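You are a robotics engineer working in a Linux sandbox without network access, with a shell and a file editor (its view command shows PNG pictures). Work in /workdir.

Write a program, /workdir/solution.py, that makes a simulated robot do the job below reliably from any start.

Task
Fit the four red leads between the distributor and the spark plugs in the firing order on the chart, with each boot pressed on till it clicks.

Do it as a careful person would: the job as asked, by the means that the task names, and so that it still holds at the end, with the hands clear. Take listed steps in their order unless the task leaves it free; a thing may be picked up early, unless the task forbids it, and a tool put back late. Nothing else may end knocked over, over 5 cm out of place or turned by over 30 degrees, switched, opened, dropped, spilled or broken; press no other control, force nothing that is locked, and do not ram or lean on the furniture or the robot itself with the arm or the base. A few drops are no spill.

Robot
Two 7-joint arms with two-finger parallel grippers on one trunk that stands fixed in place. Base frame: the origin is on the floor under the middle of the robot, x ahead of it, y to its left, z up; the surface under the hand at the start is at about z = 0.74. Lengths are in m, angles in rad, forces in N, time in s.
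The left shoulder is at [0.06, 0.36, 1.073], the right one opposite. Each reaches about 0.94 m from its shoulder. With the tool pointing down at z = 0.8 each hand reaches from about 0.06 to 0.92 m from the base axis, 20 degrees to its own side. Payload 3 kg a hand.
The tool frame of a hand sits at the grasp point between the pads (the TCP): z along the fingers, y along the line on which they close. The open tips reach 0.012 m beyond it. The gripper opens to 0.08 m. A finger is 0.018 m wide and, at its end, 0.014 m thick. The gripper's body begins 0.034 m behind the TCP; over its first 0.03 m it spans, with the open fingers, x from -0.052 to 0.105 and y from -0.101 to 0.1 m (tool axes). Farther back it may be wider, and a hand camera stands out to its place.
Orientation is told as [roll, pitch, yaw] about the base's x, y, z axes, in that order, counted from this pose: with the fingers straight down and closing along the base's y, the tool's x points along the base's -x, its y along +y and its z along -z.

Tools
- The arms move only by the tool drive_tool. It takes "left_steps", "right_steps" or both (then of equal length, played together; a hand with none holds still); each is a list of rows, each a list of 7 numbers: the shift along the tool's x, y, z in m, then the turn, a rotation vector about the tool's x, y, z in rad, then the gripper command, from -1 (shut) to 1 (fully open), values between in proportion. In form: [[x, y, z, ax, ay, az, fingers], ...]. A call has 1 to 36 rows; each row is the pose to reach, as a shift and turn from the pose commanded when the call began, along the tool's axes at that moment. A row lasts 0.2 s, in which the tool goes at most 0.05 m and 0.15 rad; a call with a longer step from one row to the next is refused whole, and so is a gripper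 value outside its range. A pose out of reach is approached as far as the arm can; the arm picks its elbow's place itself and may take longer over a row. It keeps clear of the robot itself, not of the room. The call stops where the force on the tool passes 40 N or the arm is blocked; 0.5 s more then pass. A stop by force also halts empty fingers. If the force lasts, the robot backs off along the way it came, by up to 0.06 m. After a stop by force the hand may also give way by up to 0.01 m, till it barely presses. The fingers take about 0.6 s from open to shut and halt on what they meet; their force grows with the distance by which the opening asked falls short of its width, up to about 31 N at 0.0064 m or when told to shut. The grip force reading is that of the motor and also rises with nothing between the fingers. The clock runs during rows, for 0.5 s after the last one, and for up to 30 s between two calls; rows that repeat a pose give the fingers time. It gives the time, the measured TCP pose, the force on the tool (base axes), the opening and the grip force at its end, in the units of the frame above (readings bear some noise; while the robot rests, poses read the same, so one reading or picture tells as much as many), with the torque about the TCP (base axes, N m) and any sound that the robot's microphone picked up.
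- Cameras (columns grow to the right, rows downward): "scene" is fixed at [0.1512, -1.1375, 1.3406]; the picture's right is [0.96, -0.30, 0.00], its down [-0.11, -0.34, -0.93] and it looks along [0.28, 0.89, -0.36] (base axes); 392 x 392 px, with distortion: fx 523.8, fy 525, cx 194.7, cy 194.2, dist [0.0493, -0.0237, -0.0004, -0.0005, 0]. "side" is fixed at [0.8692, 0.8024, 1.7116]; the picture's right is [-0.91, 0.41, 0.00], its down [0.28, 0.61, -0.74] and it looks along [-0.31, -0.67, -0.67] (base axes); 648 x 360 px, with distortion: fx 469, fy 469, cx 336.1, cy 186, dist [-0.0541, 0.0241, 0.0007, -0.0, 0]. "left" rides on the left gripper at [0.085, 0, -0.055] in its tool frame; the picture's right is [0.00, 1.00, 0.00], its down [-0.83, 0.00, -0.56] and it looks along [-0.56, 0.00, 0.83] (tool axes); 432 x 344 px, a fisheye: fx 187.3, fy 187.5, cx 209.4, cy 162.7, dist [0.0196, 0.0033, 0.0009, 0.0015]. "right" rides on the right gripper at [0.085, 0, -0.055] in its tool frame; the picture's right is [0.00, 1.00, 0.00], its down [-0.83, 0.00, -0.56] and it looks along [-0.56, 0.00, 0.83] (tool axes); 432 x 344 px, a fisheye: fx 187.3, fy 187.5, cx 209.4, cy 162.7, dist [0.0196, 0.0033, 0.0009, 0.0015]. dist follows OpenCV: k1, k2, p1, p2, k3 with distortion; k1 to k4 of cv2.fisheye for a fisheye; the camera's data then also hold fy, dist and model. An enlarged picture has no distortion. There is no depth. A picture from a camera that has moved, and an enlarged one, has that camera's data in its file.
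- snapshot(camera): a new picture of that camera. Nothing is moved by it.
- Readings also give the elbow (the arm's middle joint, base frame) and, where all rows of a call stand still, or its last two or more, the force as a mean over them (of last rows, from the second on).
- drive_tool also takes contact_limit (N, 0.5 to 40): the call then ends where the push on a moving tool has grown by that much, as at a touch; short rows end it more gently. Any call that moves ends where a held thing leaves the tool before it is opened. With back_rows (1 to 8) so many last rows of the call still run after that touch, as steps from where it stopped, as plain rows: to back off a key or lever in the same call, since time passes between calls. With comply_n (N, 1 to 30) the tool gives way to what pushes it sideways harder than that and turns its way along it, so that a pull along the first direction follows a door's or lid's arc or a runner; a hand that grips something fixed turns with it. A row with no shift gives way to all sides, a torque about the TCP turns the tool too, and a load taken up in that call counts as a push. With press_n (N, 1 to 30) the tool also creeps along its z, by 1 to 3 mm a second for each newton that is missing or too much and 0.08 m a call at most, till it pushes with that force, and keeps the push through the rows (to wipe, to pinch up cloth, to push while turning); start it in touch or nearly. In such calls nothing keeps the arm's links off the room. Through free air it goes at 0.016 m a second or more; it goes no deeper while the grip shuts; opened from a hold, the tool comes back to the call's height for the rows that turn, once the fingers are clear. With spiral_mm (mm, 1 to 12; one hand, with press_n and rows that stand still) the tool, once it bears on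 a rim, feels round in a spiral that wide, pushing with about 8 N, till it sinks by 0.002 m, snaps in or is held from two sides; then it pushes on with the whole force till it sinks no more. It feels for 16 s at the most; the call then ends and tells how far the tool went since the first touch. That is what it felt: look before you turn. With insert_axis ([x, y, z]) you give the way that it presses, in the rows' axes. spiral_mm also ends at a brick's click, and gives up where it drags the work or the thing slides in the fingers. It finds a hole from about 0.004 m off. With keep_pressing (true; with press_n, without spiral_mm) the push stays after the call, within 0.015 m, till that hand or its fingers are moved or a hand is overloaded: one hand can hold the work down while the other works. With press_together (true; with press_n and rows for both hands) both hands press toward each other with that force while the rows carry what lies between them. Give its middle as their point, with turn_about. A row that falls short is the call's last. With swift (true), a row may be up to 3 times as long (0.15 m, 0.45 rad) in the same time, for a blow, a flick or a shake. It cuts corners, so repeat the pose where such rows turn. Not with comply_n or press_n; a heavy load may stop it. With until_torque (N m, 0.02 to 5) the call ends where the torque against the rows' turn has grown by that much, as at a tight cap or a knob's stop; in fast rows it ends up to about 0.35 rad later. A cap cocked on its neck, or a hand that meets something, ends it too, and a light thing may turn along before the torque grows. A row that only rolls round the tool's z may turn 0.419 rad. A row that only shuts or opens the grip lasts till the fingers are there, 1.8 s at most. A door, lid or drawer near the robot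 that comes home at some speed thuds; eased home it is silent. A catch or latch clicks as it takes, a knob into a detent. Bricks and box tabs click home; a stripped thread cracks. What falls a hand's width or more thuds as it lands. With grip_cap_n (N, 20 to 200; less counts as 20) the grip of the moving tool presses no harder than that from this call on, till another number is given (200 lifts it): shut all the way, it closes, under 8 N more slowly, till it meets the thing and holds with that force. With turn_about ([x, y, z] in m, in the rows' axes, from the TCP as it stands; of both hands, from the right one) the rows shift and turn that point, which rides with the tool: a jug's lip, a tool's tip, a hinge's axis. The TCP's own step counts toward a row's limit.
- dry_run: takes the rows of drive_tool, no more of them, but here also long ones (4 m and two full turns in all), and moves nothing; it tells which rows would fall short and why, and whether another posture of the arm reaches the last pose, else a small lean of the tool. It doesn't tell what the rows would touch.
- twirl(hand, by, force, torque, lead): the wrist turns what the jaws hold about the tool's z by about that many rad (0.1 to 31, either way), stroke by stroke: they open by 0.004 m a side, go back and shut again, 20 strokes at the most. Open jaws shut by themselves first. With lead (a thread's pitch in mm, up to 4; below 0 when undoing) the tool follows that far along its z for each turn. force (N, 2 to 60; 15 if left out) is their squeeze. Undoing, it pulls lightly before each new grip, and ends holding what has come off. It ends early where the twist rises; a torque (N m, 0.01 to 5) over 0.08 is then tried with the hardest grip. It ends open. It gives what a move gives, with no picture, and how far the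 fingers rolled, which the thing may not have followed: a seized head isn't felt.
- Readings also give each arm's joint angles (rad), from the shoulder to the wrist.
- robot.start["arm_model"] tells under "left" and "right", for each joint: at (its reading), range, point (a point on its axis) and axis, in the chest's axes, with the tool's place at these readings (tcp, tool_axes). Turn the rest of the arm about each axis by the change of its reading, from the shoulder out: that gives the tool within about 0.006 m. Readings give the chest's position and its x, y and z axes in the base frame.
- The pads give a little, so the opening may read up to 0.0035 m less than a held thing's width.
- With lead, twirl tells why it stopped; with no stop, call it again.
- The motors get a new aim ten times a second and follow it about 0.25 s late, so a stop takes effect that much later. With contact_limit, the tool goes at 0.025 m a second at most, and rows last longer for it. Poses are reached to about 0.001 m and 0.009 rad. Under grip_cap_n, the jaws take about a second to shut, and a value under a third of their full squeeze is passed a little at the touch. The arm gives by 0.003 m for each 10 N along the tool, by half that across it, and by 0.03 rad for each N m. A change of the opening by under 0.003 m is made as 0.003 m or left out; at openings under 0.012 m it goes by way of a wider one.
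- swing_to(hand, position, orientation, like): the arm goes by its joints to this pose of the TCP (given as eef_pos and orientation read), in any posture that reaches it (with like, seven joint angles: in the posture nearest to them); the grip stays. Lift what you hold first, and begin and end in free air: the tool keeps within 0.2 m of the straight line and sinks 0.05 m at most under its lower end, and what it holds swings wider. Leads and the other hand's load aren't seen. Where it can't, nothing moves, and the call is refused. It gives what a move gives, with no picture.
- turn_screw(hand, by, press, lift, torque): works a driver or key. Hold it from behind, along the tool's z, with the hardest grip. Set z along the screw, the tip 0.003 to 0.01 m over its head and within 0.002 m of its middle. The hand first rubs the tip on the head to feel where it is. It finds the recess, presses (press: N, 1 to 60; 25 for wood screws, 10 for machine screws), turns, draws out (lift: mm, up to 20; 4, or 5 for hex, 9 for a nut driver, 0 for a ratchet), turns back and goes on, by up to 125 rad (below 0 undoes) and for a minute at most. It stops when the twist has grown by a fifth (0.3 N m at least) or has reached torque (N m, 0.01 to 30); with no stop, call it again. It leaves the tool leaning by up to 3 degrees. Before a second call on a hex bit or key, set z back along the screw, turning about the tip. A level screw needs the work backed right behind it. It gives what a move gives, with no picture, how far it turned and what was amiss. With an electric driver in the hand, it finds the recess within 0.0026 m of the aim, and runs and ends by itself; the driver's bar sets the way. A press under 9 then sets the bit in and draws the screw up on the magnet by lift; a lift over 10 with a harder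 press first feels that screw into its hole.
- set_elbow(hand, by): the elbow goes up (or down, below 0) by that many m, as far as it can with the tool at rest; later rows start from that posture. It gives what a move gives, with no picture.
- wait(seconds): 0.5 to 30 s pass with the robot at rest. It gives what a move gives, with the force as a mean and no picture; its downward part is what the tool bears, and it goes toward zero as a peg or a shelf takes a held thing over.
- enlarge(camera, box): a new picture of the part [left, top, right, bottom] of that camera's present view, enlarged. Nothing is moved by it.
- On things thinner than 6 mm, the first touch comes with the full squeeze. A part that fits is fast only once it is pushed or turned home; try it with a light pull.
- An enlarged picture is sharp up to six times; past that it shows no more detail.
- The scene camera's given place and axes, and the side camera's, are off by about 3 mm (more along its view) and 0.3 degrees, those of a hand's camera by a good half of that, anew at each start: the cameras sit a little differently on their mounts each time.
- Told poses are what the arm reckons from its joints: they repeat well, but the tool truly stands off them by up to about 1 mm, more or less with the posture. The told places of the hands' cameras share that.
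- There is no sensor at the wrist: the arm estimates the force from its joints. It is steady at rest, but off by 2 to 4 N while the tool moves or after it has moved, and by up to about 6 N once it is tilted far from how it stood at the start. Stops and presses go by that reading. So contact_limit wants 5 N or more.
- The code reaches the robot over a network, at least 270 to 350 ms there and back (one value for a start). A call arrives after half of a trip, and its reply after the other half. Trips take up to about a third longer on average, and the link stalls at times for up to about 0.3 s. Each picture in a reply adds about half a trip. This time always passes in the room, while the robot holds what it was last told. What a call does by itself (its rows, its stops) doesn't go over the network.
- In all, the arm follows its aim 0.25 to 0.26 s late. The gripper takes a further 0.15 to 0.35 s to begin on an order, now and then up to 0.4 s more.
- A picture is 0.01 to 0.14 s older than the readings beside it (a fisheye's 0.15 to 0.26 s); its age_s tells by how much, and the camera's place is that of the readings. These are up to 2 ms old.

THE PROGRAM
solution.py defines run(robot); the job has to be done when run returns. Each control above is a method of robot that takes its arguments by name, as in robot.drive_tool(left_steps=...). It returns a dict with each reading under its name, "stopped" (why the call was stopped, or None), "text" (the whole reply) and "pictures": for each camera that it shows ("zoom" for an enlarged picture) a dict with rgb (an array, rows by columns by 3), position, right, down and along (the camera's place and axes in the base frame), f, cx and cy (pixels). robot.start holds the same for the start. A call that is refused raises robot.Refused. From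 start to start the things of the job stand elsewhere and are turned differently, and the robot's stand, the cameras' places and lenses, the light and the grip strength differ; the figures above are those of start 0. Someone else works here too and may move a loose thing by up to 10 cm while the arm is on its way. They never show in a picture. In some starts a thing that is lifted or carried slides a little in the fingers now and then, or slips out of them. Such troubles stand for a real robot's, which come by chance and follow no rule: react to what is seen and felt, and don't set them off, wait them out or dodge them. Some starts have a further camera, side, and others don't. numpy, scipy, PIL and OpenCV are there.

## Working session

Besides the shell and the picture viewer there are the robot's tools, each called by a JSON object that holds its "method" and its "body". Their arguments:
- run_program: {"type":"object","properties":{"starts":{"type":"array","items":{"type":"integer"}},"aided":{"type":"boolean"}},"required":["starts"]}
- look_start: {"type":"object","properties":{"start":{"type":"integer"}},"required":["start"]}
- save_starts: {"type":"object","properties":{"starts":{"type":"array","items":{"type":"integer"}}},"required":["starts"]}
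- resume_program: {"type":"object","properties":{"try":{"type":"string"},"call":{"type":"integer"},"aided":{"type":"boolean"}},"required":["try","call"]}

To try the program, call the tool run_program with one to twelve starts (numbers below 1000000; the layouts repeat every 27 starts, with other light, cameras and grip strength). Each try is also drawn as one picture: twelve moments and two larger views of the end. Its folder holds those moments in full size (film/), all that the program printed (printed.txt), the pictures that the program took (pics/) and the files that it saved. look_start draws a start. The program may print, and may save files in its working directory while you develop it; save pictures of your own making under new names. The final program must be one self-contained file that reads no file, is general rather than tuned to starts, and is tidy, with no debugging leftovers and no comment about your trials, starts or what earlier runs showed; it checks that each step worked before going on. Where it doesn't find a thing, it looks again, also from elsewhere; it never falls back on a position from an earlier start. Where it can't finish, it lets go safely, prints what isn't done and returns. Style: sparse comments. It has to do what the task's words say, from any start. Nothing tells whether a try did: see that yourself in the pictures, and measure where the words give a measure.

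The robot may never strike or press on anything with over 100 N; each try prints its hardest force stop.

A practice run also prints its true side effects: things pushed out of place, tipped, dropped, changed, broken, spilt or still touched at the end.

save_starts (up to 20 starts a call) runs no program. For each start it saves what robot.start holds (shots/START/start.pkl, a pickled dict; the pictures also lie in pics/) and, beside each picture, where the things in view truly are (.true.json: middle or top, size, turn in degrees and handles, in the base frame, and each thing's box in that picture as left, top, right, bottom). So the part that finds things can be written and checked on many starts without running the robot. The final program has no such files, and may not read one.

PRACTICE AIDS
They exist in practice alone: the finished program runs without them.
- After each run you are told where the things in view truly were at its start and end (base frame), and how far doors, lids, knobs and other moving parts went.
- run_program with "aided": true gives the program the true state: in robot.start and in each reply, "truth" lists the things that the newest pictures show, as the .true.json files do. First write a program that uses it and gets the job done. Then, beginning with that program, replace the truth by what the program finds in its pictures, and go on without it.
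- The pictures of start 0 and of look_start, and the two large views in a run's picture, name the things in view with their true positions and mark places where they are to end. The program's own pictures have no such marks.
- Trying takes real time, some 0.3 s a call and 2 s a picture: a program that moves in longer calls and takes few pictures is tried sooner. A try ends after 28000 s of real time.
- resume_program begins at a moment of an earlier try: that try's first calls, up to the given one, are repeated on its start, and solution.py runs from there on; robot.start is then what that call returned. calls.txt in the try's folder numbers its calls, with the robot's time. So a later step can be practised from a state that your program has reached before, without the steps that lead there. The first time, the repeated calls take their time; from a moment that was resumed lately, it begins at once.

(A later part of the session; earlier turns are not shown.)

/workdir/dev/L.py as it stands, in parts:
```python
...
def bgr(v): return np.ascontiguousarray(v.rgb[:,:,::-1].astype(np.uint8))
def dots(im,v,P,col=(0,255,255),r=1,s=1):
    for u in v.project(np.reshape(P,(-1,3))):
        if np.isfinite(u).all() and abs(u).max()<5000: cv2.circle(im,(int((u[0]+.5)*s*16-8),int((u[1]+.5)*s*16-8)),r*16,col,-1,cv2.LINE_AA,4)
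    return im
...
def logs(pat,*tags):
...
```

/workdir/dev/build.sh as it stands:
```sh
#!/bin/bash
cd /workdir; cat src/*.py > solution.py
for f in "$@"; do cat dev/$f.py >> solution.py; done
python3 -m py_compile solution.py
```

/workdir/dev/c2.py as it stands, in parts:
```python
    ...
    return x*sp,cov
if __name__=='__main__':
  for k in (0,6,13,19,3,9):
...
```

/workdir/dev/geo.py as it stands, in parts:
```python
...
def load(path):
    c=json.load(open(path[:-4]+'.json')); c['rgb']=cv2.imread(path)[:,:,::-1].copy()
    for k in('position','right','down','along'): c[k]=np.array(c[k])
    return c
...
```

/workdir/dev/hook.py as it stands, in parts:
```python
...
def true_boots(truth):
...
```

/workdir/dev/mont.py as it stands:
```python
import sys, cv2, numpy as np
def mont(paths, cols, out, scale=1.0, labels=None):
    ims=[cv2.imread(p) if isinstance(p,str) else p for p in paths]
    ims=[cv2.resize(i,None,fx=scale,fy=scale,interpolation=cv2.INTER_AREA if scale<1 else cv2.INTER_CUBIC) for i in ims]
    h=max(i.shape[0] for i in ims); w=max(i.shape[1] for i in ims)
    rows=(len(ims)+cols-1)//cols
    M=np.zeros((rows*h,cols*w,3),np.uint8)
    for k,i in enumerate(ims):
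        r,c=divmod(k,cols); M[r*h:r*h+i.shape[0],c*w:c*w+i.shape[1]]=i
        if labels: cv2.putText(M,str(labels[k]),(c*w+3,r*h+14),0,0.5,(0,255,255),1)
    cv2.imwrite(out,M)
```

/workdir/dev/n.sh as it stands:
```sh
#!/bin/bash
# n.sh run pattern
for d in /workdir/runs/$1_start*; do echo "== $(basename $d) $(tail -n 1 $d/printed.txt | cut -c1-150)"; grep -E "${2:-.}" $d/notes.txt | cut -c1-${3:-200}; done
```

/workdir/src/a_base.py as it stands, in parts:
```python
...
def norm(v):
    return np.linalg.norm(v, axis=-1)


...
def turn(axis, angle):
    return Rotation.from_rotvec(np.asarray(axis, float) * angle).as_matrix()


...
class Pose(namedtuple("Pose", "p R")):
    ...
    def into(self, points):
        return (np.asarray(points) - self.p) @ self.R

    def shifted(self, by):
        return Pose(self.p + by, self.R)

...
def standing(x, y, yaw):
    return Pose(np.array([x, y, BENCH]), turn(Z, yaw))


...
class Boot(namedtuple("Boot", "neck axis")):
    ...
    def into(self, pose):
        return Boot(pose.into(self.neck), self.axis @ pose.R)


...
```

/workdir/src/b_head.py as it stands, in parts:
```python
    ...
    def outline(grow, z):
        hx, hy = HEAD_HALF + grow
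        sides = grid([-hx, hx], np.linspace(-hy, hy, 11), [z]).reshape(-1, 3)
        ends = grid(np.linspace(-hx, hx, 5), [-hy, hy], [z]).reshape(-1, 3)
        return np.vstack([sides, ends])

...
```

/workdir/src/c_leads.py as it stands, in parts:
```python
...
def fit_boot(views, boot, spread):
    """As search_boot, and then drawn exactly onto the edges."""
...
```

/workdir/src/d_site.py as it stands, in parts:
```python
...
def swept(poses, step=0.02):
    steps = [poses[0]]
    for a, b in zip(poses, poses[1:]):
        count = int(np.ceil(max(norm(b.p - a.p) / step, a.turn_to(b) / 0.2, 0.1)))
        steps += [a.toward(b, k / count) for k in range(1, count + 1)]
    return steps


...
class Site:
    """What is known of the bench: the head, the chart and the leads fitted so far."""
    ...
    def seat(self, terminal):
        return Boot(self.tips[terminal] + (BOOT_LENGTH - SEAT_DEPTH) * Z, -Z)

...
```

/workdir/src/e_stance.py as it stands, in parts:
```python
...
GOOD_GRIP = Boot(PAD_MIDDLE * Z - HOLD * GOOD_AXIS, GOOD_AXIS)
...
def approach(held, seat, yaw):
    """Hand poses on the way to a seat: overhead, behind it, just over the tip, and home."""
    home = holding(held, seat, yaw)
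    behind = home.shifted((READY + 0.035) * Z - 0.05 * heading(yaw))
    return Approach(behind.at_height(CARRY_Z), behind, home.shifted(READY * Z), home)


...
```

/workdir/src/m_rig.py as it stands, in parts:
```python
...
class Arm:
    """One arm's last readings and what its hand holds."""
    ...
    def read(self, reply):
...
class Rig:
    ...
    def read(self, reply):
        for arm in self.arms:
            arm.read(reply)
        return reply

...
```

```bash
cd /workdir; cat > dev/t15.py <<'E'
from L import *
import re
D=pickle.load(open(sys.argv[1],'rb'))
f=lambda q:np.array2string(q,precision=2,floatmode='fixed')
for d in D:
    L=d['log']
    print(d['case'],'dry',('OK' if 'short' not in d['dry'] else d['dry'][25:120]),''.join('.' if l[0] and not l[4][2] else 'x' if l[0] else 'X' for l in L),f"{L[-1][4][0]-L[0][4][0]:.0f}s",'home',f(L[7][1]),np.round(L[7][4][3],2),f'{L[7][2]*1000:.1f}',np.round(L[7][5]))
    w=[l[4][2][0][55:] for l in L if l[4][2]]
    if w: print('      ',w[0])
E
cd dev; python3 t15.py ../runs/020_start6/x5.pkl
```

```text
((0.55, -0.05), 0, 3, 5, 0) dry OK ........... 22s home [-1.36 -0.93  2.03  2.09 -0.47  0.07  1.64] [0.07 0.07 1.23] 0.7 [-1. -4.  2.]
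((0.55, -0.05), 0, 3, 5, -0.12) dry OK ........... 22s home [-1.12 -1.47  1.88  1.98  1.27  0.35  0.39] [-0.01  0.04  1.08] 1.0 [-1. -4.  2.]
((0.55, -0.05), 0, 3, 5, -0.25) dry OK ........... 22s home [-1.13 -1.45  1.89  1.98  1.25  0.33  0.40] [-0.    0.04  1.09] 0.7 [-1. -4.  2.]
((0.55, -0.05), 1, 0, -5, 0) dry OK ........... 21s home [-1.16 -0.95  1.90  2.47 -0.14 -0.18  1.37] [ 0.02 -0.08  1.23] 0.6 [-1.  2. -1.]
((0.55, -0.05), 1, 0, -5, -0.12) dry OK ........... 21s home [-0.97 -1.42  1.91  2.27  1.69  0.29 -0.02] [-0.06 -0.06  1.09] 0.6 [1. 1. 1.]
((0.55, -0.05), 1, 0, -5, -0.25) dry OK ........... 21s home [-0.96 -1.44  1.90  2.27  1.71  0.31 -0.03] [-0.06 -0.06  1.09] 0.4 [1. 2. 1.]
((0.55, -0.05), 1, 1, 20, 0) dry OK ........... 22s home [-1.03 -1.17  1.84  2.39  2.54  0.50 -1.37] [-0.02 -0.06  1.18] 0.9 [-0.  2.  0.]
((0.55, -0.05), 1, 1, 20, -0.12) dry OK ........... 20s home [ 2.25 -0.95 -1.78  2.48 -2.48  0.87  1.86] [ 0.29 -0.52  1.24] 0.6 [-1.  1.  2.]
((0.55, -0.05), 1, 1, 20, -0.25) dry OK ........... 20s home [ 2.21 -1.06 -1.76  2.50 -2.50  0.94  1.77] [ 0.29 -0.54  1.21] 1.1 [0. 1. 1.]
((0.5, -0.05), 0, 3, 5, 0) dry OK ........... 22s home [-1.14 -1.01  1.98  2.23  0.04  0.05  1.29] [0.01 0.07 1.21] 0.6 [-2. -4.  1.]
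((0.5, -0.05), 0, 3, 5, -0.12) dry OK ........... 22s home [-0.98 -1.45  1.88  2.10  1.23  0.35  0.46] [-0.05  0.05  1.09] 0.3 [-2. -4.  4.]
((0.5, -0.05), 0, 3, 5, -0.25) dry OK ........... 22s home [-0.97 -1.47  1.87  2.10  1.28  0.36  0.43] [-0.05  0.05  1.08] 0.5 [-2. -5.  3.]
((0.5, -0.05), 1, 0, -5, 0) dry OK ........... 21s home [-0.98 -0.94  1.92  2.58  0.22 -0.15  1.14] [-0.03 -0.09  1.24] 0.5 [-1.  1.  0.]
((0.5, -0.05), 1, 0, -5, -0.12) dry OK ........... 21s home [-0.96 -1.08  2.04  2.40  1.43 -0.02  0.12] [-0.05 -0.07  1.19] 0.6 [-0.  2. -1.]
((0.5, -0.05), 1, 0, -5, -0.25) dry OK ........... 21s home [-0.95 -1.08  2.03  2.42  1.33 -0.02  0.20] [-0.05 -0.08  1.19] 0.8 [0. 0. 1.]
((0.5, -0.05), 1, 1, 20, 0) dry OK ........... 22s home [-0.83 -1.28  1.83  2.52  2.52  0.52 -1.19] [-0.09 -0.08  1.14] 0.7 [-2. -1.  1.]
((0.5, -0.05), 1, 1, 20, -0.12) dry OK ........... 20s home [ 2.20 -0.88 -1.72  2.61 -2.47  0.92  1.95] [ 0.28 -0.51  1.26] 0.8 [-1. -1. -0.]
((0.5, -0.05), 1, 1, 20, -0.25) dry OK ........... 20s home [ 2.17 -1.04 -1.71  2.63 -2.51  1.01  1.84] [ 0.28 -0.55  1.22] 0.7 [-1.  2. -0.]
((0.4, 0), 1, 7, -5, 0) dry OK ........... 20s home [-0.54 -1.51  2.16  2.68  2.21  0.35 -0.14] [-0.18 -0.14  1.05] 0.3 [0. 1. 0.]
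((0.4, 0), 1, 7, -5, -0.12) dry OK ........... 21s home [-0.54 -1.51  2.16  2.68  2.21  0.35 -0.14] [-0.18 -0.14  1.05] 0.4 [ 0.  2. -0.]
((0.4, 0), 1, 7, -5, -0.25) dry OK ........... 20s home [-0.53 -1.52  2.16  2.68  2.20  0.35 -0.13] [-0.18 -0.14  1.04] 0.7 [ 2.  2. -0.]
((0.4, 0), 1, 1, 15, 0) dry OK ........... 20s home [-0.95 -0.63  2.16  2.79  0.63 -0.55  0.54] [-0.01 -0.14  1.3 ] 0.4 [1. 2. 1.]
((0.4, 0), 1, 1, 15, -0.12) dry OK ........... 21s home [-0.39 -1.56  1.92  2.62  2.13  0.48 -0.33] [-0.2  -0.17  1.05] 0.6 [ 0. -0.  1.]
((0.4, 0), 1, 1, 15, -0.25) dry OK ........... 22s home [-0.40 -1.54  1.92  2.62  2.14  0.46 -0.35] [-0.2  -0.17  1.05] 0.7 [0. 2. 1.]
((0.4, 0), 1, 0, -5, 0) dry OK ........... 21s home [-0.58 -1.10  1.90  2.58  0.67  0.14  0.98] [-0.14 -0.13  1.19] 0.3 [0. 0. 1.]
((0.4, 0), 1, 0, -5, -0.12) dry OK ........... 22s home [-0.58 -1.09  1.90  2.59  0.64  0.13  1.02] [-0.14 -0.13  1.19] 0.2 [ 0. -0.  0.]
((0.4, 0), 1, 0, -5, -0.25) dry OK ........... 23s home [-0.58 -1.10  1.90  2.58  0.67  0.14  0.98] [-0.14 -0.13  1.19] 0.2 [ 1.  2. -1.]
```

```bash
cd /workdir; sed -n 205,220p runs/016_start19/calls.txt; tail -n 12 runs/016_start19/notes.txt | cut -c1-200; cat > dev/x6.py <<'E'

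def run(robot):
    s=robot.start; arm=Arm.__new__(Arm); arm.name='right'; arm.boot=None; arm.read(s); arm.opening=0
    site=Site(standing(0.55,-0.05,0),None,None)
    z=arm.pose.R[:,2]; yaw=np.arctan2(z[1],z[0]); w=approach(GOOD_GRIP,site.seat(1),yaw)
    print(np.degrees(yaw),arm.pose.p,w.behind.p,arm.joints)
    def dry(poses):
        rows=[[*arm.pose.into(p.p).tolist(),*Rotation.from_matrix(arm.pose.R.T@p.R).as_rotvec().tolist(),-1] for p in poses]
        return robot.dry_run(right_steps=rows)['text'][:220]
    h=Pose(w.home.p,arm.pose.R); r=Pose(w.ready.p,arm.pose.R)
    def tests():
        for name,poses in (('ready',[r]),('home',[r,h]),('fine',swept([arm.pose,r,h],0.01)[1:]),('deep',[r,h,h.shifted(-0.01*Z)]),('tilt+',[r,h,Pose(h.p,h.R@turn(Y,0.1))]),('tilt-',[r,h,Pose(h.p,h.R@turn(Y,-0.1))]),('tilt.2',[r,h,Pose(h.p,h.R@turn(Y,-0.2)),Pose(h.p,h.R@turn(Y,0.2))])):
            print(name,dry(poses))
    tests()
    for by in (-0.1,-0.1):
        p=arm.pose; rep=robot.set_elbow(hand='right',by=by); arm.read(rep); print('elbow',rep['right_elbow'],arm.joints,rep['t'],arm.pose.p-p.p,rep['stopped'],rep['text'][:150]); tests()
E
dev/build.sh x6
```

```text
205 350.6 s drive_tool
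206 351.1 s enlarge
207 352.9 s drive_tool
208 355.1 s drive_tool
209 355.5 s enlarge
210 357.0 s dry_run
211 359.6 s drive_tool
212 361.7 s drive_tool
213 362.1 s enlarge
214 362.7 s enlarge
215 364.5 s drive_tool
216 364.9 s enlarge
217 365.4 s enlarge
218 366.8 s drive_tool
312 c182 shut left 0.0171
316 c184 share 1
324 c190 hang off [1.4 3.8 11.2] 16.2
332 c194 shut right 0.0175
332 c195 grip right 0.913 33.1 err [-2.4 -1.7 1.4] tilt 20/19
338 c198 share 1
346 c204 hang off [16.4 -11.5 12.2] 19.1
355 c208 shut left 0.0171
355 c209 grip left 0.955 38.7 err [-0.5 0.1 -1.7] tilt 18/18
355 c210 plan l5@-90:0.0 r1@20:0.3
364 c215 !! None ['right hand out of reach, approached as far as the arm can: row 3 (row 3: joint 6 at its end (1 is at the shoulder); short by 0.005 m and 0.0 rad)']
367 c218 !! None ['right hand out of reach, approached as far as the arm can: row 1 (row 1: joint 6 at its end (1 is at the shoulder); short by 0.016 m and 0.0 rad)']
```

{"method": "resume_program", "body": {"try": "016_start19", "call": 212, "aided": true}}

```text
start 19: the program ran to its end; ended at 374 s after 23 calls; force stops 0; side effects: ht boot3a is still touched; ht boot3b is still touched; picture: runs/021_start19/film.png
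truly, at the start (base frame, m): red plug lead middle [0.405, -0.088, 0.744]; lead boot middle [0.415, 0.084, 0.749], turned -8.0 degrees; lead boot middle [0.395, -0.259, 0.749], turned -11.0 degrees; red plug lead middle [0.454, -0.081, 0.744]; lead boot middle [0.454, 0.091, 0.749], turned -6.0 degrees; lead boot middle [0.454, -0.253, 0.749], turned -176.0 degrees; red plug lead middle [0.596, -0.093, 0.791]; lead boot middle [0.687, 0.046, 0.754], turned -22.0 degrees; lead boot middle [0.478, -0.214, 0.79], turned 127.0 degrees; red plug lead middle [0.69, -0.173, 0.744]; lead boot middle [0.728, -0.005, 0.749], turned 29.0 degrees; lead boot middle [0.646, -0.339, 0.749], turned 143.0 degrees; firing order chart middle [0.867, -0.09, 0.873], turned -94.0 degrees
truly, at the end (base frame, m): red plug lead middle [0.568, -0.094, 0.952]; lead boot middle [0.572, -0.027, 0.895], turned -88.0 degrees; lead boot middle [0.55, -0.135, 0.835], turned -114.0 degrees; red plug lead middle [0.454, -0.081, 0.744]; lead boot middle [0.454, 0.091, 0.749], turned -6.0 degrees; lead boot middle [0.454, -0.253, 0.749], turned -176.0 degrees; red plug lead middle [0.518, 0.001, 1.106]; lead boot middle [0.55, 0.08, 0.998], turned 66.0 degrees; lead boot middle [0.479, -0.092, 1.06], turned 80.0 degrees; red plug lead middle [0.562, -0.151, 0.95]; lead boot middle [0.572, -0.072, 0.895], turned 5.0 degrees; lead boot middle [0.55, -0.2, 0.834], turned 172.0 degrees; firing order chart middle [0.867, -0.09, 0.873], turned -94.0 degrees
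truly, parts that move: brown mailer right lid wing turns from 90 (shut) to 0 (open) degrees: 0 at the start, 0 to 0 on the way, 0 at the end; brown mailer tuck flap turns from 90 (shut) to 0 (open) degrees: -0 at the start, -0 to -0 on the way, -0 at the end; brown mailer right back ear turns from 90 (shut) to 0 (open) degrees: 0 at the start, 0 to 0 on the way, 0 at the end
ches the last pose)
fine right hand would fall short: row 6, 7, 8, 9, 10, 11, 12, 13, 14, 15, 16, 17, 18 (row 6: joint 6 at its end (1 is at the shoulder); short by 0.006 m and 0.0 rad; another posture of the arm reaches the last pose)
deep right hand would fall short: row 1, 2, 3 (row 1: joint 6 at its end (1 is at the shoulder); short by 0.094 m and 0.0 rad; another posture of the arm reaches the last pose)
tilt+ right hand would fall short: row 1, 2, 3 (row 1: joint 6 at its end (1 is at the shoulder); short by 0.094 m and 0.0 rad; another posture of the arm reaches the last pose)
tilt- right hand would fall short: row 1, 2, 3 (row 1: joint 6 at its end (1 is at the shoulder); short by 0.094 m and 0.0 rad; another posture of the arm reaches the last pose)
tilt.2 right hand would fall short: row 1, 2, 3, 4 (row 1: joint 6 at its end (1 is at the shoulder); short by 0.094 m and 0.0 rad; another posture of the arm reaches the last pose)
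elbow [-0.0139, -0.1761, 1.3329] [-0.801 -0.723  1.14   2.737 -0.869 -0.576  1.299] 371.2 [ 0.0002 -0.0009 -0.0003] None t: 371.2
left_eef_pos: [0.5494, 0.0865, 1.0013]
left_orientation: [-0.019, -0.901, -1.545]
left_force: [-0.1, -0.2, -1.0]
left_ft_torque: [0.18, -0.28
ready right hand would fall short: row 1 (row 1: joint 6 at its end (1 is at the shoulder); short by 0.094 m and 0.0 rad; another posture of the arm reaches the last pose)
home right hand would fall short: row 1, 2 (row 1: joint 6 at its end (1 is at the shoulder); short by 0.094 m and 0.0 rad; another posture of the arm reaches the last pose)
fine right hand would fall short: row 6, 7, 8, 9, 10, 11, 12, 13, 14, 15, 16, 17, 18 (row 6: joint 6 at its end (1 is at the shoulder); short by 0.006 m and 0.0 rad; another posture of the arm reaches the last pose)
deep right hand would fall short: row 1, 2, 3 (row 1: joint 6 at its end (1 is at the shoulder); short by 0.094 m and 0.0 rad; another posture of the arm reaches the last pose)
tilt+ right hand would fall short: row 1, 2, 3 (row 1: joint 6 at its end (1 is at the shoulder); short by 0.094 m and 0.0 rad; another posture of the arm reaches the last pose)
tilt- right hand would fall short: row 1, 2, 3 (row 1: joint 6 at its end (1 is at the shoulder); short by 0.094 m and 0.0 rad; another posture of the arm reaches the last pose)
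tilt.2 right hand would fall short: row 1, 2, 3, 4 (row 1: joint 6 at its end (1 is at the shoulder); short by 0.094 m and 0.0 rad; another posture of the arm reaches the last pose)
```

```bash
cd /workdir; cut -c1-200 runs/021_start19/printed.txt | grep -v "^left\|^tilt\|^deep"; grep -n "" runs/017_start13/printed.txt | cut -c1-220 | head -30
```

```text
19.923462358853275 [ 0.4772 -0.0924  1.0619] [ 0.47949089 -0.08958252  0.96220363] [-0.255 -0.318  0.96   2.824  0.3   -0.438  0.133]
ready right hand would fall short: row 1 (row 1: joint 6 at its end (1 is at the shoulder); short by 0.094 m and 0.0 rad; another posture of the arm reaches the last pose)
home right hand would fall short: row 1, 2 (row 1: joint 6 at its end (1 is at the shoulder); short by 0.094 m and 0.0 rad; another posture of the arm reaches the last pose)
fine right hand would fall short: row 6, 7, 8, 9, 10, 11, 12, 13, 14, 15, 16, 17, 18 (row 6: joint 6 at its end (1 is at the shoulder); short by 0.006 m and 0.0 rad; another posture of the arm reaches
elbow [-0.0139, -0.1761, 1.3329] [-0.801 -0.724  1.14   2.737 -0.873 -0.574  1.302] 367.1 [1.e-04 1.e-03 6.e-04] None t: 367.1
ready right hand would fall short: row 1 (row 1: joint 6 at its end (1 is at the shoulder); short by 0.094 m and 0.0 rad; another posture of the arm reaches the last pose)
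home right hand would fall short: row 1, 2 (row 1: joint 6 at its end (1 is at the shoulder); short by 0.094 m and 0.0 rad; another posture of the arm reaches the last pose)
fine right hand would fall short: row 6, 7, 8, 9, 10, 11, 12, 13, 14, 15, 16, 17, 18 (row 6: joint 6 at its end (1 is at the shoulder); short by 0.006 m and 0.0 rad; another posture of the arm reaches
elbow [-0.0139, -0.1761, 1.3329] [-0.801 -0.723  1.14   2.737 -0.869 -0.576  1.299] 371.2 [ 0.0002 -0.0009 -0.0003] None t: 371.2
ready right hand would fall short: row 1 (row 1: joint 6 at its end (1 is at the shoulder); short by 0.094 m and 0.0 rad; another posture of the arm reaches the last pose)
home right hand would fall short: row 1, 2 (row 1: joint 6 at its end (1 is at the shoulder); short by 0.094 m and 0.0 rad; another posture of the arm reaches the last pose)
fine right hand would fall short: row 6, 7, 8, 9, 10, 11, 12, 13, 14, 15, 16, 17, 18 (row 6: joint 6 at its end (1 is at the shoulder); short by 0.006 m and 0.0 rad; another posture of the arm reaches
1:park True [ 0.15 -0.3  -0.29  2.18  0.09  1.28 -1.72] [ 0.05 -0.39  1.4 ] None []
2:elbow [ 1.66 -1.49 -0.98  2.08 -1.04  1.91 -0.8 ] [ 0.16 -0.66  1.14] None []
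3:eye True [ 1.86 -0.86 -0.97  2.16 -0.8   1.44  0.85] [ 0.19 -0.54  1.31] None []
4:top True [ 1.56 -0.93 -0.96  2.66 -1.75  0.83  1.42] [ 0.12 -0.59  1.3 ] None []
5:behind True [ 1.68 -0.82 -1.24  2.71 -2.12  0.77  1.74] [ 0.16 -0.56  1.31] None []
6:True
7:top True [ 1.55 -0.92 -0.95  2.66 -1.75  0.82  1.43] [ 0.12 -0.58  1.3 ] None []
8:park True [ 1.51 -1.26 -1.06  2.1  -0.88  1.72 -0.92] [ 0.12 -0.65  1.21] None []
9:swing [ 0.15 -0.3  -0.29  2.18  0.09  1.27 -1.72] [ 0.05 -0.39  1.4 ] None []
10:elbow [ 1.66 -1.49 -0.98  2.08 -1.05  1.91 -0.8 ] [ 0.16 -0.66  1.14] None []
11:eye True [ 1.85 -0.72 -0.97  2.13 -0.73  1.42  1.17] [ 0.17 -0.51  1.34] None []
12:top True [ 1.56 -0.67 -0.79  2.58 -1.57  1.03  1.76] [ 0.12 -0.51  1.36] None []
13:behind True [ 1.64 -0.45 -0.98  2.64 -1.77  0.87  2.06] [ 0.13 -0.45  1.38] None []
14:True
15:top True [ 1.56 -0.67 -0.78  2.58 -1.56  1.04  1.76] [ 0.12 -0.51  1.36] None []
16:park True [ 1.52 -1.26 -1.06  2.09 -0.88  1.72 -0.92] [ 0.12 -0.65  1.21] None []
17:swing [ 0.16 -0.3  -0.3   2.18  0.09  1.28 -1.73] [ 0.05 -0.39  1.4 ] None []
18:elbow [ 1.66 -1.49 -0.98  2.08 -1.04  1.91 -0.8 ] [ 0.16 -0.66  1.15] None []
19:eye True [ 1.57 -0.9  -0.54  2.46 -0.58  1.44  1.16] [ 0.1  -0.56  1.32] None []
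20:top True [ 1.32 -1.01 -0.31  2.92 -1.29  1.04  1.63] [ 0.03 -0.58  1.31] None []
21:behind True [ 1.29 -0.77 -0.43  3.02 -1.62  0.87  1.99] [ 0.05 -0.53  1.35] None []
22:False
23:top True [ 1.32 -1.01 -0.31  2.93 -1.3   1.04  1.64] [ 0.03 -0.59  1.31] None []
24:park True [ 1.54 -1.3  -1.05  2.09 -0.92  1.75 -0.9 ] [ 0.12 -0.66  1.2 ] None []
25:swing [ 0.16 -0.3  -0.3   2.18  0.09  1.27 -1.72] [ 0.05 -0.39  1.4 ] None []
```

```bash
cd /workdir; dev/n.sh 018 . 170 | awk '/== 018_start13/,/== 018_start3/' | grep -v "grip \|shut\|share\|prepare\|swung" | tail -n 62
```

```text
406 c208 plan r7@140:0.1 l3@5:1.3
433 c219 hang 2 1 off [20.8 -4.7 10.3] 19.6 err [-0.2 -0.3 0.2] tilt 20/19
436 c221 near 0.907 err [-0.6 0.4 1.0] tilt 18/19
459 c232 hang 2 1 off [24.8 -10.4 5.0] 20.4 err [-0.2 0.5 -0.1] tilt 20/19
462 c234 near 0.841 err [0.6 0.0 -0.0] tilt 19/19
467 c238 TROUBLE the hands have no way to these terminals
467 c238 plan r7@140:0.1 l3@5:1.3
494 c249 hang 2 1 off [23.8 0.5 5.9] 19.8 err [-0.2 -0.1 0.8] tilt 20/19
497 c251 near 0.9 err [-0.9 0.6 1.3] tilt 18/19
523 c263 hang 2 1 off [24.9 -1.2 17.3] 22.4 err [-0.0 -0.4 0.2] tilt 22/22
526 c265 near 0.887 err [0.4 -0.7 0.3] tilt 22/22
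530 c269 TROUBLE the hands have no way to these terminals
530 c269 plan r7@140:0.1 l3@5:1.3
558 c280 hang 2 1 off [-7.5 9.0 4.1] 12.3 err [-0.5 1.5 -1.0] tilt 12/11
562 c282 near 0.847 err [-0.6 0.5 0.2] tilt 10/11
587 c294 hang 2 1 off [-34.4 1.8 4.8] 15.7 err [0.4 -0.2 1.7] tilt 16/15
590 c296 near 1 err [0.8 -1.1 0.4] tilt 15/15
595 c300 TROUBLE the hands have no way to these terminals
630 c313 chart [4.5 -0.8 12.2]
630 c315 plan l5@-90:0.0 r1@25:0.2
647 c324 pick 4 right 0.826 0 -8.78e-15 [0.41 -0.26 0.75] err [0.2 -1.3 -0.1] tilt 90/90
669 c331 close 0.807 err [-0.0 -0.8 0.2] tilt 90/90
692 c342 hang 2 1 off [0.3 3.9 5.7] 16.9 err [0.3 0.3 0.6] tilt 17/16
695 c344 near 0.992 err [-0.1 1.1 0.9] tilt 16/16
716 c356 hang 2 1 off [4.6 -0.7 2.6] 16.1 err [1.7 0.2 -0.5] tilt 16/15
720 c358 near 1 err [-0.4 -0.4 0.6] tilt 15/15
724 c362 plan l5@-90:0.0 r1@30:1.6
740 c369 spiral [-0.0 0.9 4.6] [0.90 -0.80 1.50]  it sank and bears again, or is held from
751 c378 push True 4.6:4 4.6:7 4.6:9 4.6:12 4.5:14 4.1:17 3.5:20 3.0:21 0.6:19
770 c388 spiral [0.6 0.7 4.2] [2.00 -1.50 1.10] : it sank and bears again, or is held fro
781 c397 push True 4.2:4 4.1:7 4.1:13 3.8:15 3.7:16 3.0:19 1.1:17 0.9:20 -1.0:18
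792 c404 chart [3.8 -0.0 0.0]
792 c406 plan l4@-140:0.1 r0@-5:0.7
806 c415 pick 2 left 1.4 0 -24 [0.66 0.14 0.75] err [-0.8 -0.4 -0.0] tilt 90/90
824 c421 close 0.629 err [-0.6 0.2 0.6] tilt 90/90
847 c432 hang 2 1 off [-0.3 -3.1 5.7] 17.1 err [-0.3 0.4 0.6] tilt 17/16
850 c434 near 0.758 err [-0.2 -0.6 0.6] tilt 16/16
874 c445 hang 2 1 off [26.3 -0.6 12.9] 18 err [4.2 4.4 2.8] tilt 18/18
878 c447 near 0.999 err [1.3 1.6 0.5] tilt 19/18
882 c451 TROUBLE the hands have no way to these terminals
882 c451 plan l4@-140:0.1 r0@-5:0.7
908 c462 hang 2 1 off [-6.3 -93.5 -22.7] 16.3 err [-0.4 -0.1 0.2] tilt 16/17
912 c464 near 0.498 err [-0.5 -0.4 0.9] tilt 19/17
912 c464 TROUBLE the free end of the lead is no longer where it was seen
920 c467 plan l4@-140:0.1 r0@-5:0.7
935 c474 hang 2 1 off [-6.6 -93.4 -22.3] 16.3 err [-0.6 0.0 0.5] tilt 16/17
939 c476 near 0.499 err [-0.3 -1.0 0.5] tilt 19/17
939 c476 TROUBLE the free end of the lead is no longer where it was seen
948 c479 plan l4@-140:0.1 r0@-5:0.7
964 c486 hang 2 1 off [-6.4 -93.5 -22.5] 16.5 err [-0.4 -0.1 0.4] tilt 16/17
968 c488 near 0.497 err [-0.2 -0.5 0.5] tilt 19/17
968 c488 TROUBLE the free end of the lead is no longer where it was seen
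976 c491 plan l4@-140:0.1 r0@-5:0.7
991 c498 hang 2 1 off [-6.2 -93.0 -22.4] 16.5 err [-0.3 0.4 0.5] tilt 17/17
995 c500 near 0.498 err [-0.4 -0.3 0.8] tilt 19/17
995 c500 TROUBLE the free end of the lead is no longer where it was seen
1003 c503 plan l4@-140:0.1 r0@-5:0.7
1017 c510 hang 2 1 off [-6.5 -94.9 -23.4] 16.3 err [-0.5 -1.5 -0.5] tilt 16/17
1022 c512 near 0.496 err [-0.3 -0.9 0.6] tilt 20/17
1022 c512 TROUBLE the free end of the lead is no longer where it was seen
1057 c527 chart [4.5 -0.8 12.2]
== 018_start3 
```

```bash
cd /workdir/dev; cat v3.py; cat mont.py
```

```text
from L import *
from c2 import corrected
C=pickle.load(open('cal.pkl','rb'))
ims=[]; E=[]
for e in logs('016*','grip'):
    name=[l.split()[3] for l in open(f'/workdir/runs/016_start{e.run[4:]}/notes.txt') if l.split()[2]=='grip'][e.i]
    v=corrected(e.views[0],C[e.run][name]); v.hidden[:]=0; t0=time.time()
    b,s=fit_boot([v],GOOD_GRIP,[0.006, 0.001, 0.006, 0.12, 0.02, 0.12]); dt=time.time()-t0
    m=min((m for _,m,_ in true_boots(e.truth)),key=lambda m:norm(m-e.pose.p))
    G=grip_frame(b.axis,Z,0); er=(b.at(0.022)-e.pose.into(m))@G; E.append(er)
    print(e.run,name[0],f'{s:.2f} {np.degrees(slant_of(b)):.0f} hold',_fmt((PAD_MIDDLE*Z-b.neck)@G),'err',_fmt(er),end=' | ' if len(E)%2 else '\n')
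    if s<0.7 or norm(er)>0.004:
        im=bgr(v); im[v.hidden>0]//=2; im=(255*(im/255.)**0.6).astype(np.uint8); dots(im,v,outline(v.position,b.neck,b.axis,0)[0],(0,255,255),1)
        cv2.putText(im,f'{e.run} {s:.2f}',(5,20),0,0.6,(0,255,0),2); ims.append(cv2.resize(im,(330,330)))
print(dt,np.mean(E,0),np.std(E,0))
if ims: mont(ims[:12],4,'m1.png')
import sys, cv2, numpy as np
def mont(paths, cols, out, scale=1.0, labels=None):
    ims=[cv2.imread(p) if isinstance(p,str) else p for p in paths]
    ims=[cv2.resize(i,None,fx=scale,fy=scale,interpolation=cv2.INTER_AREA if scale<1 else cv2.INTER_CUBIC) for i in ims]
    h=max(i.shape[0] for i in ims); w=max(i.shape[1] for i in ims)
    rows=(len(ims)+cols-1)//cols
    M=np.zeros((rows*h,cols*w,3),np.uint8)
    for k,i in enumerate(ims):
        r,c=divmod(k,cols); M[r*h:r*h+i.shape[0],c*w:c*w+i.shape[1]]=i
        if labels: cv2.putText(M,str(labels[k]),(c*w+3,r*h+14),0,0.5,(0,255,255),1)
    cv2.imwrite(out,M)
```

```bash
cd /workdir/dev; rm -f m?.png; cat > v6.py <<'E'
from L import *
def pic(v,boots,txt):
    im=bgr(v); im[v.hidden>0]//=2; im=(255*(im/255.)**0.6).astype(np.uint8)
    for b,c in zip(boots,((0,255,255),(0,255,0))):
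        if np.isfinite(b.axis).all(): dots(im,v,outline(v.position,b.neck,b.axis,0)[0],c,1)
    cv2.putText(im,txt,(5,20),0,0.6,(0,255,0),2); return im
if __name__=='__main__':
    ims=[]
    for e in logs('018*','grip'):
        v=e.views[0]; b,s=fit_boot([v],e.boot,[0.007, 0.001, 0.007, 0.15, 0.02, 0.15])
        tb,m,_=min(true_boots(e.truth),key=lambda t:norm(t[1]-e.pose.p)); er=b.middle-e.pose.into(m)
        if norm(er[[0,2]])>0.0025 or s<0.7: print(e.run,e.i,s,er); ims.append(pic(v,[b,e.boot],f'{e.run} {e.i} {s:.2f}'))
    e=list(logs('018_start13','near'))[-1]; ims.append(pic(e.views[0],[e.boot],'near'))
    e=list(logs('018_start13','hang'))[-1]; ims+= [pic(v,[],'hang') for v in e.views]
    mont(ims[:9],3,'m1.png')
E
python3 v6.py
```

```text
018_0 3 0.813071346282959 [-0.0034  0.0012  0.0016]
018_0 21 0.8017911911010742 [-0.0041  0.0006  0.0015]
018_3 3 0.8592611312866211 [-0.0005 -0.0001  0.0037]
018_3 17 0.8131633758544922 [-0.0028  0.0014  0.0047]
018_3 18 0.955655574798584 [-0.0009  0.0009  0.0024]
018_3 19 0.8911233901977539 [-0.0011  0.0016  0.0025]
018_3 24 0.813875675201416 [-0.0017  0.0012  0.0028]
018_6 15 0.6879570484161377 [-0.0053 -0.0003  0.0028]
```

View /workdir/dev/m1.png

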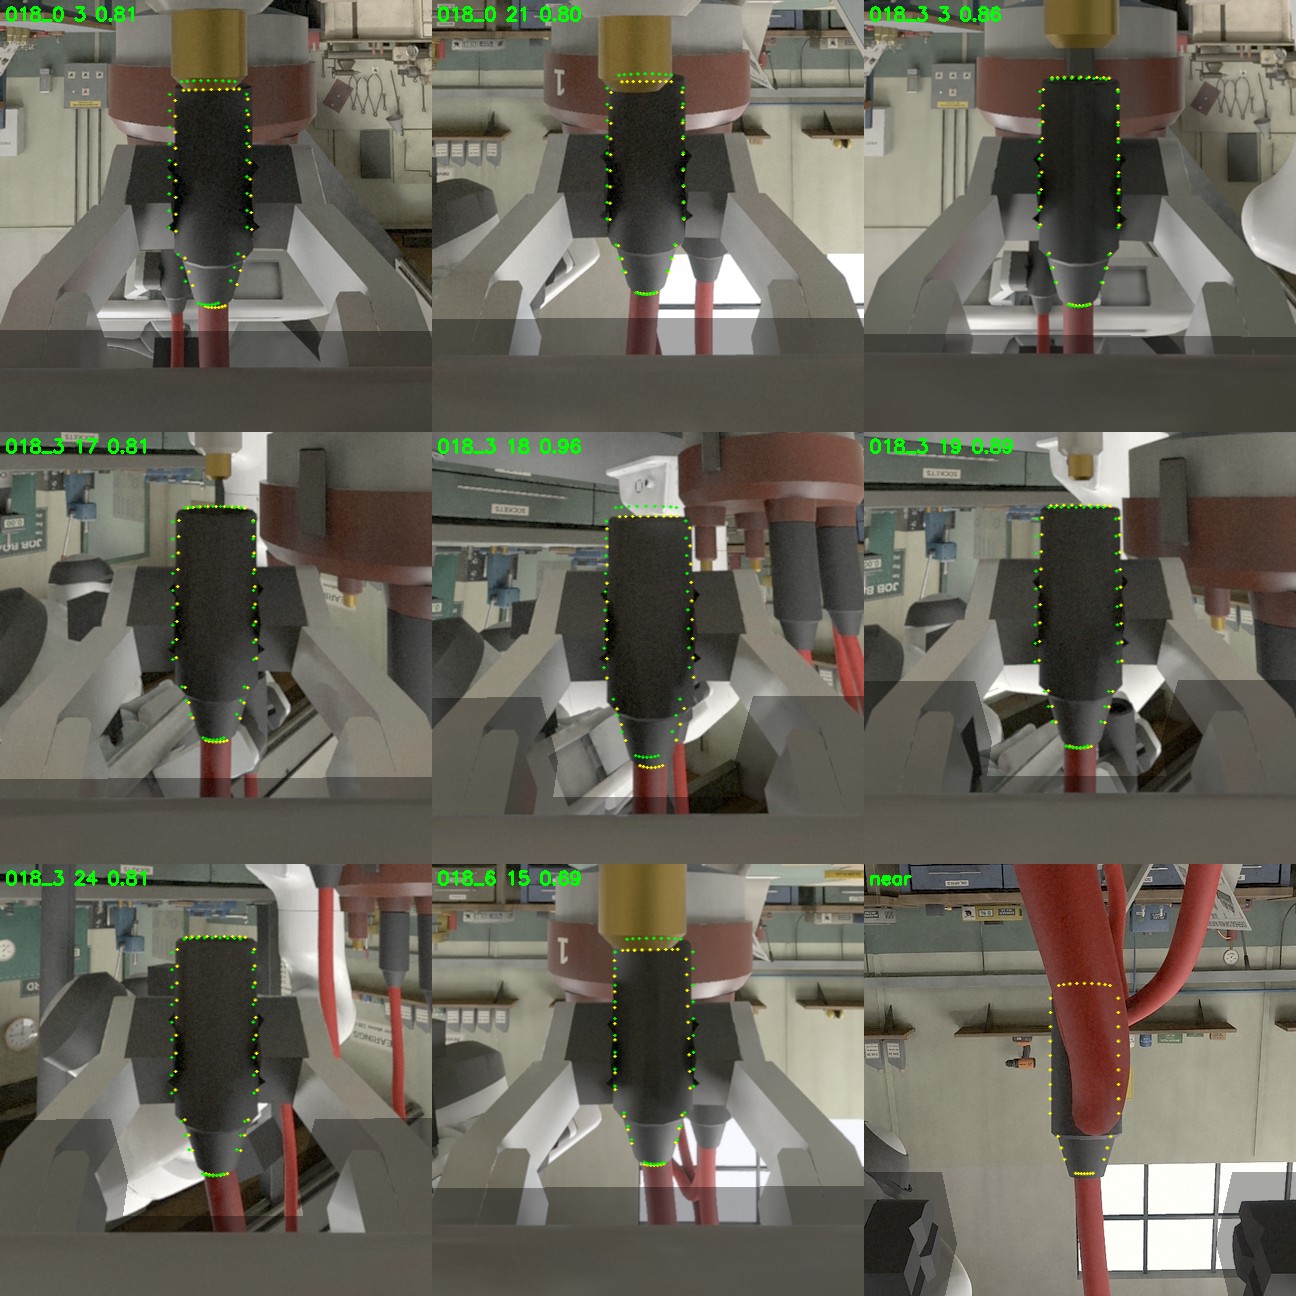

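```bash
cd /workdir/dev; rm -f m?.png; cat > /tmp/a.py <<'E'
import sys; sys.path.insert(0,'/workdir/dev')
from L import *
from v6 import pic
H=list(logs('018_start13','hang'))
for e in H[-8:-3]:
    print(e.i,e.expected,[(m.round(3),t) for b,m,t in true_boots(e.truth) if m[2]>0.97])
ims=[pic(v,[],'hang') for v in H[-5].views]
import glob
F=sorted(glob.glob('/workdir/runs/018_start13/film/*')); print(F)
ims+=[cv2.resize(cv2.imread(F[-4]),(576,432))]
mont(ims,3,'m1.png')
E
python3 /tmp/a.py; grep -E " c4(4[5-9]|5|6[0-4])" ../runs/018_start13/notes.txt | cut -c1-160
```

```text
15 [ 0.5201 -0.1101  1.0419] [(array([0.562, 0.096, 1.222]), 45), (array([ 0.523, -0.111,  1.045]), 15)]
16 [ 0.55   -0.1435  1.0419] [(array([0.55 , 0.066, 1.223]), 45), (array([ 0.55 , -0.147,  1.047]), 16)]
17 [0.5549 0.1281 1.0419] [(array([0.577, 0.123, 1.052]), 18), (array([ 0.518, -0.079,  1.223]), 45)]
18 [0.55   0.0434 1.0419] [(array([ 0.544, -0.05 ,  1.019]), 17), (array([ 0.55 , -0.167,  1.223]), 47)]
19 [0.55   0.0434 1.0419] [(array([ 0.544, -0.05 ,  1.019]), 17), (array([ 0.55 , -0.167,  1.223]), 47)]
['/workdir/runs/018_start13/film/00_0s.png', '/workdir/runs/018_start13/film/01_52s.png', '/workdir/runs/018_start13/film/02_87s.png', '/workdir/runs/018_start13/film/03_119s.png', '/workdir/runs/018_start13/film/04_175s.png', '/workdir/runs/018_start13/film/05_252s.png', '/workdir/runs/018_start13/film/06_353s.png', '/workdir/runs/018_start13/film/07_492s.png', '/workdir/runs/018_start13/film/08_679s.png', '/workdir/runs/018_start13/film/09_794s.png', '/workdir/runs/018_start13/film/10_929s.png', '/workdir/runs/018_start13/film/11_1067s.png']
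874 c445 hang 2 1 off [26.3 -0.6 12.9] 18 err [4.2 4.4 2.8] tilt 18/18
878 c447 near 0.999 err [1.3 1.6 0.5] tilt 19/18
882 c449 shut left 0.0172
882 c450 grip left 0.989 fault 0.443 err [0.9 -0.1 -1.8] tilt 18/17
882 c451 grip right 0.927 fault 0.0809 err [-0.1 -0.2 0.7] tilt 45/45
882 c451 TROUBLE the hands have no way to these terminals
882 c451 plan l4@-140:0.1 r0@-5:0.7
898 c455 share 1 [np.float64(0.3), np.float64(0.27), np.float64(0.25), np.float64(0.23), np.float64(0.16)]
901 c456 prepare left 0.23 0.354
903 c457 swung 0.709 0.186 0.302 0.284
908 c462 hang 2 1 off [-6.3 -93.5 -22.7] 16.3 err [-0.4 -0.1 0.2] tilt 16/17
912 c464 near 0.498 err [-0.5 -0.4 0.9] tilt 19/17
912 c464 TROUBLE the free end of the lead is no longer where it was seen
```

View /workdir/dev/m1.png

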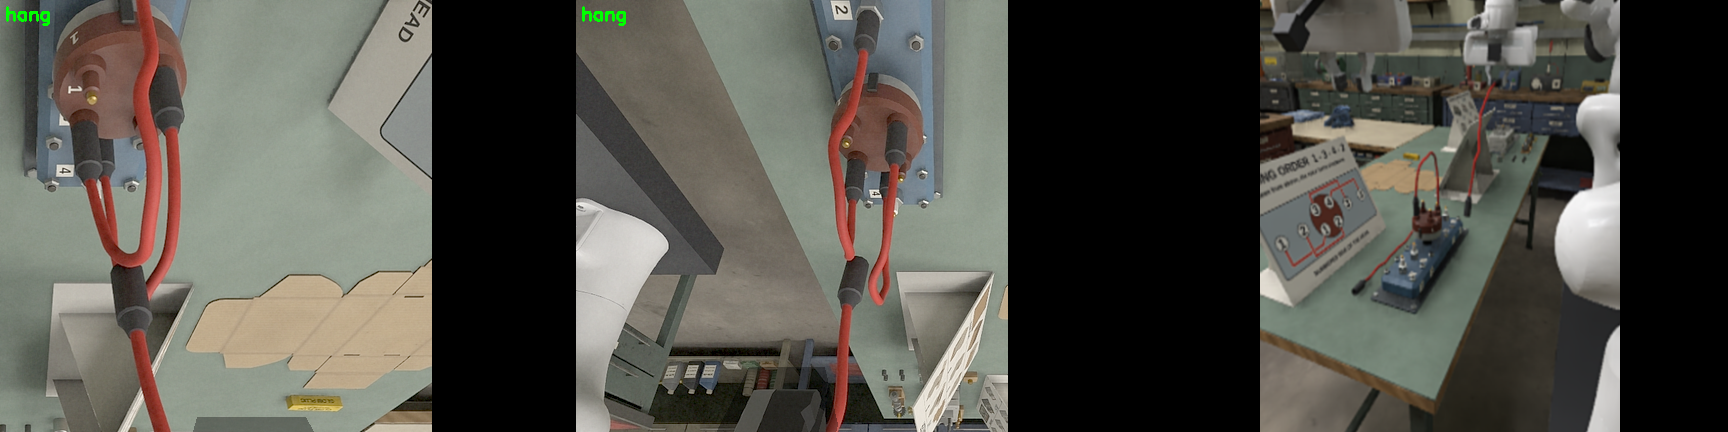

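```bash
cd /workdir; grep -hE "spiral|push|!!" runs/018_start3/notes.txt runs/018_start6/notes.txt | cut -c1-190; grep -h -B1 -A3 "snap" runs/00[5-9]*/printed.txt runs/01[01]*/printed.txt | cut -c1-200 | head -20
```

```text
132 c69 spiral [-0.3 0.3 3.5] [0.70 3.60 -2.80] : it sank and bears again, or is held fro
142 c77 !! stopped in row 1 (right hand): the force on the tool passed its limit at 45 N (the readings are from after the stop); the commanded pose is now the measured one []
142 c77 push False 3.5:0 3.5:4 3.5:7 3.0:12 3.0:14 2.4:16 0.8:13 -0.2:-4
154 c84 spiral [-0.4 2.3 11.1] [1.00 0.40 -0.70] : it sank and bears again, or is held fro
168 c95 push True 8.5:-2 6.2:2 4.0:5 3.7:7 3.4:10 2.8:13 2.7:15 2.2:17 0.3:13 0.2:16 -1.9:15
187 c105 spiral [-0.1 -1.2 2.4] [0.50 2.30 -0.40]  it sank and bears again, or is held from
195 c111 push True 2.4:3 2.4:6 2.4:8 0.9:8 0.4:9 -1.3:10
323 c174 spiral [0.2 0.7 5.0] [-0.40 0.50 -1.60] : it sank and bears again, or is held fro
334 c183 push True 5.0:2 5.0:5 5.0:8 4.9:10 4.7:13 4.2:16 3.8:18 2.0:16 1.0:16
358 c193 spiral [-0.0 -0.1 2.0] [2.30 1.20 0.00]  it sank and bears again, or is held from
366 c199 push True 2.0:2 2.0:5 2.0:11 1.9:14 0.5:13 -1.2:12
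496 c262 spiral [6.4 5.4 0.2] [1.50 2.40 2.10]  it sank and bears again, or is held from
511 c274 !! stopped in row 2 (left hand): the force on the tool passed its limit at 40 N (the readings are from after the stop); the commanded pose is now the measured one []
511 c274 push False 0.2:4 0.2:7 0.1:10 0.1:16 -0.0:19 -0.0:22 -0.1:25 -0.3:28 -0.3:33 -0.7:35 -1.0:34 -1.7:1
525 c281 spiral [-1.2 -3.0 13.3] [3.20 2.60 1.30]  it sank and bears again, or is held from
540 c293 push True 13.0:9 12.6:16 6.8:5 5.5:9 5.2:11 4.8:13 4.1:16 3.8:17 3.3:20 2.8:22 1.1:20 0.2:22
564 c303 spiral [-0.9 0.7 3.3] [1.00 0.40 0.30] : it sank and bears again, or is held fro
572 c310 push True 3.3:4 3.3:7 3.3:11 2.9:17 2.2:17 0.6:15 -1.1:14
693 c372 spiral [-0.5 -0.4 4.8] [2.30 1.60 2.40]  it sank and bears again, or is held from
702 c380 push True 4.8:6 4.8:9 4.6:16 4.2:16 4.0:19 3.3:22 0.9:18 -0.3:18
723 c390 spiral [-0.2 0.6 3.7] [1.20 0.20 -1.70] : it sank and bears again, or is held fro
733 c398 push True 3.7:1 3.7:4 3.6:10 3.1:12 3.0:14 2.2:16 0.4:14 -0.9:14
136 c68 spiral [0.3 -0.7 6.1] [1.50 1.10 0.90] : it sank and bears again, or is held fro
146 c75 push True 6.1:5 6.0:12 5.6:14 5.2:17 4.7:20 2.2:18 0.9:18
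166 c85 spiral [-0.3 0.9 4.3] [0.30 -1.70 0.90]  it sank and bears again, or is held from
180 c96 push True 4.3:3 4.3:5 4.2:7 4.2:9 4.2:11 3.8:15 3.7:15 3.3:17 2.6:19 0.4:16 -0.8:17
310 c157 spiral [0.6 -1.3 6.6] [0.10 -2.60 2.70] : it sank and bears again, or is held fro
319 c164 push True 6.6:10 5.7:16 5.5:17 5.1:19 3.2:19 2.7:20 0.9:18
340 c174 spiral [1.5 -0.2 3.7] [-0.50 -3.00 2.80]  it sank and bears again, or is held from
352 c183 push True 3.7:4 3.7:6 3.6:11 3.4:12 3.0:14 2.7:15 2.0:16 0.9:16 -0.2:16
492 c249 spiral [-0.4 0.9 4.0] [1.90 -1.40 1.20]  it sank and bears again, or is held from
499 c255 push True 4.0:4 4.0:6 4.0:11 3.9:13 1.9:10 0.5:8
525 c265 spiral [-1.4 -1.4 4.8] [-1.20 1.10 2.30] : it sank and bears again, or is held fro
536 c274 push True 4.8:4 4.8:7 4.8:12 4.8:15 4.5:16 4.1:19 3.4:21 1.9:18 -0.1:19
662 c336 spiral [0.1 1.0 5.6] [0.40 1.20 2.70]  it sank and bears again, or is held from
675 c346 push True 5.6:4 5.6:7 5.6:9 5.1:13 5.1:14 4.9:16 4.5:19 3.9:20 1.4:18 -0.2:18
696 c356 spiral [-0.6 -0.4 5.1] [0.50 -0.70 2.20] : it sank and bears again, or is held fro
707 c365 push True 5.1:4 5.1:6 5.1:11 5.1:14 4.8:15 4.2:16 3.7:19 3.7:20 1.1:17
   boot [0.55, -0.135, 0.836] 1 [0.812, 0.86] rel [-0.0055  0.0052 -0.0022]
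67.3 right [ 0.5555 -0.1403  0.8361] [-0.005 -0.92   2.36 ] F [-4.6, 2.1, 20.2] T [0.09, 0.0, 0.18] gap 0.0175 30.6 q [0.557, 0.707, -0.428, 1.808, 0.949, 1.52, -2.716] None ['heard: snap']
   boot [0.55, -0.135, 0.834] 1 [0.81, 0.858] rel [-0.0055  0.0053 -0.0021]
69.0 right [ 0.5555 -0.1403  0.8361] [-0.005 -0.918  2.361] F [-6.2, 1.6, 24.8] T [0.06, -0.03, 0.16] gap 0.0175 31.2 q [0.557, 0.707, -0.428, 1.808, 0.949, 1.518, -2.716] None []
   boot [0.55, -0.135, 0.834] 1 [0.81, 0.858] rel [-0.0055  0.0053 -0.0021]
```

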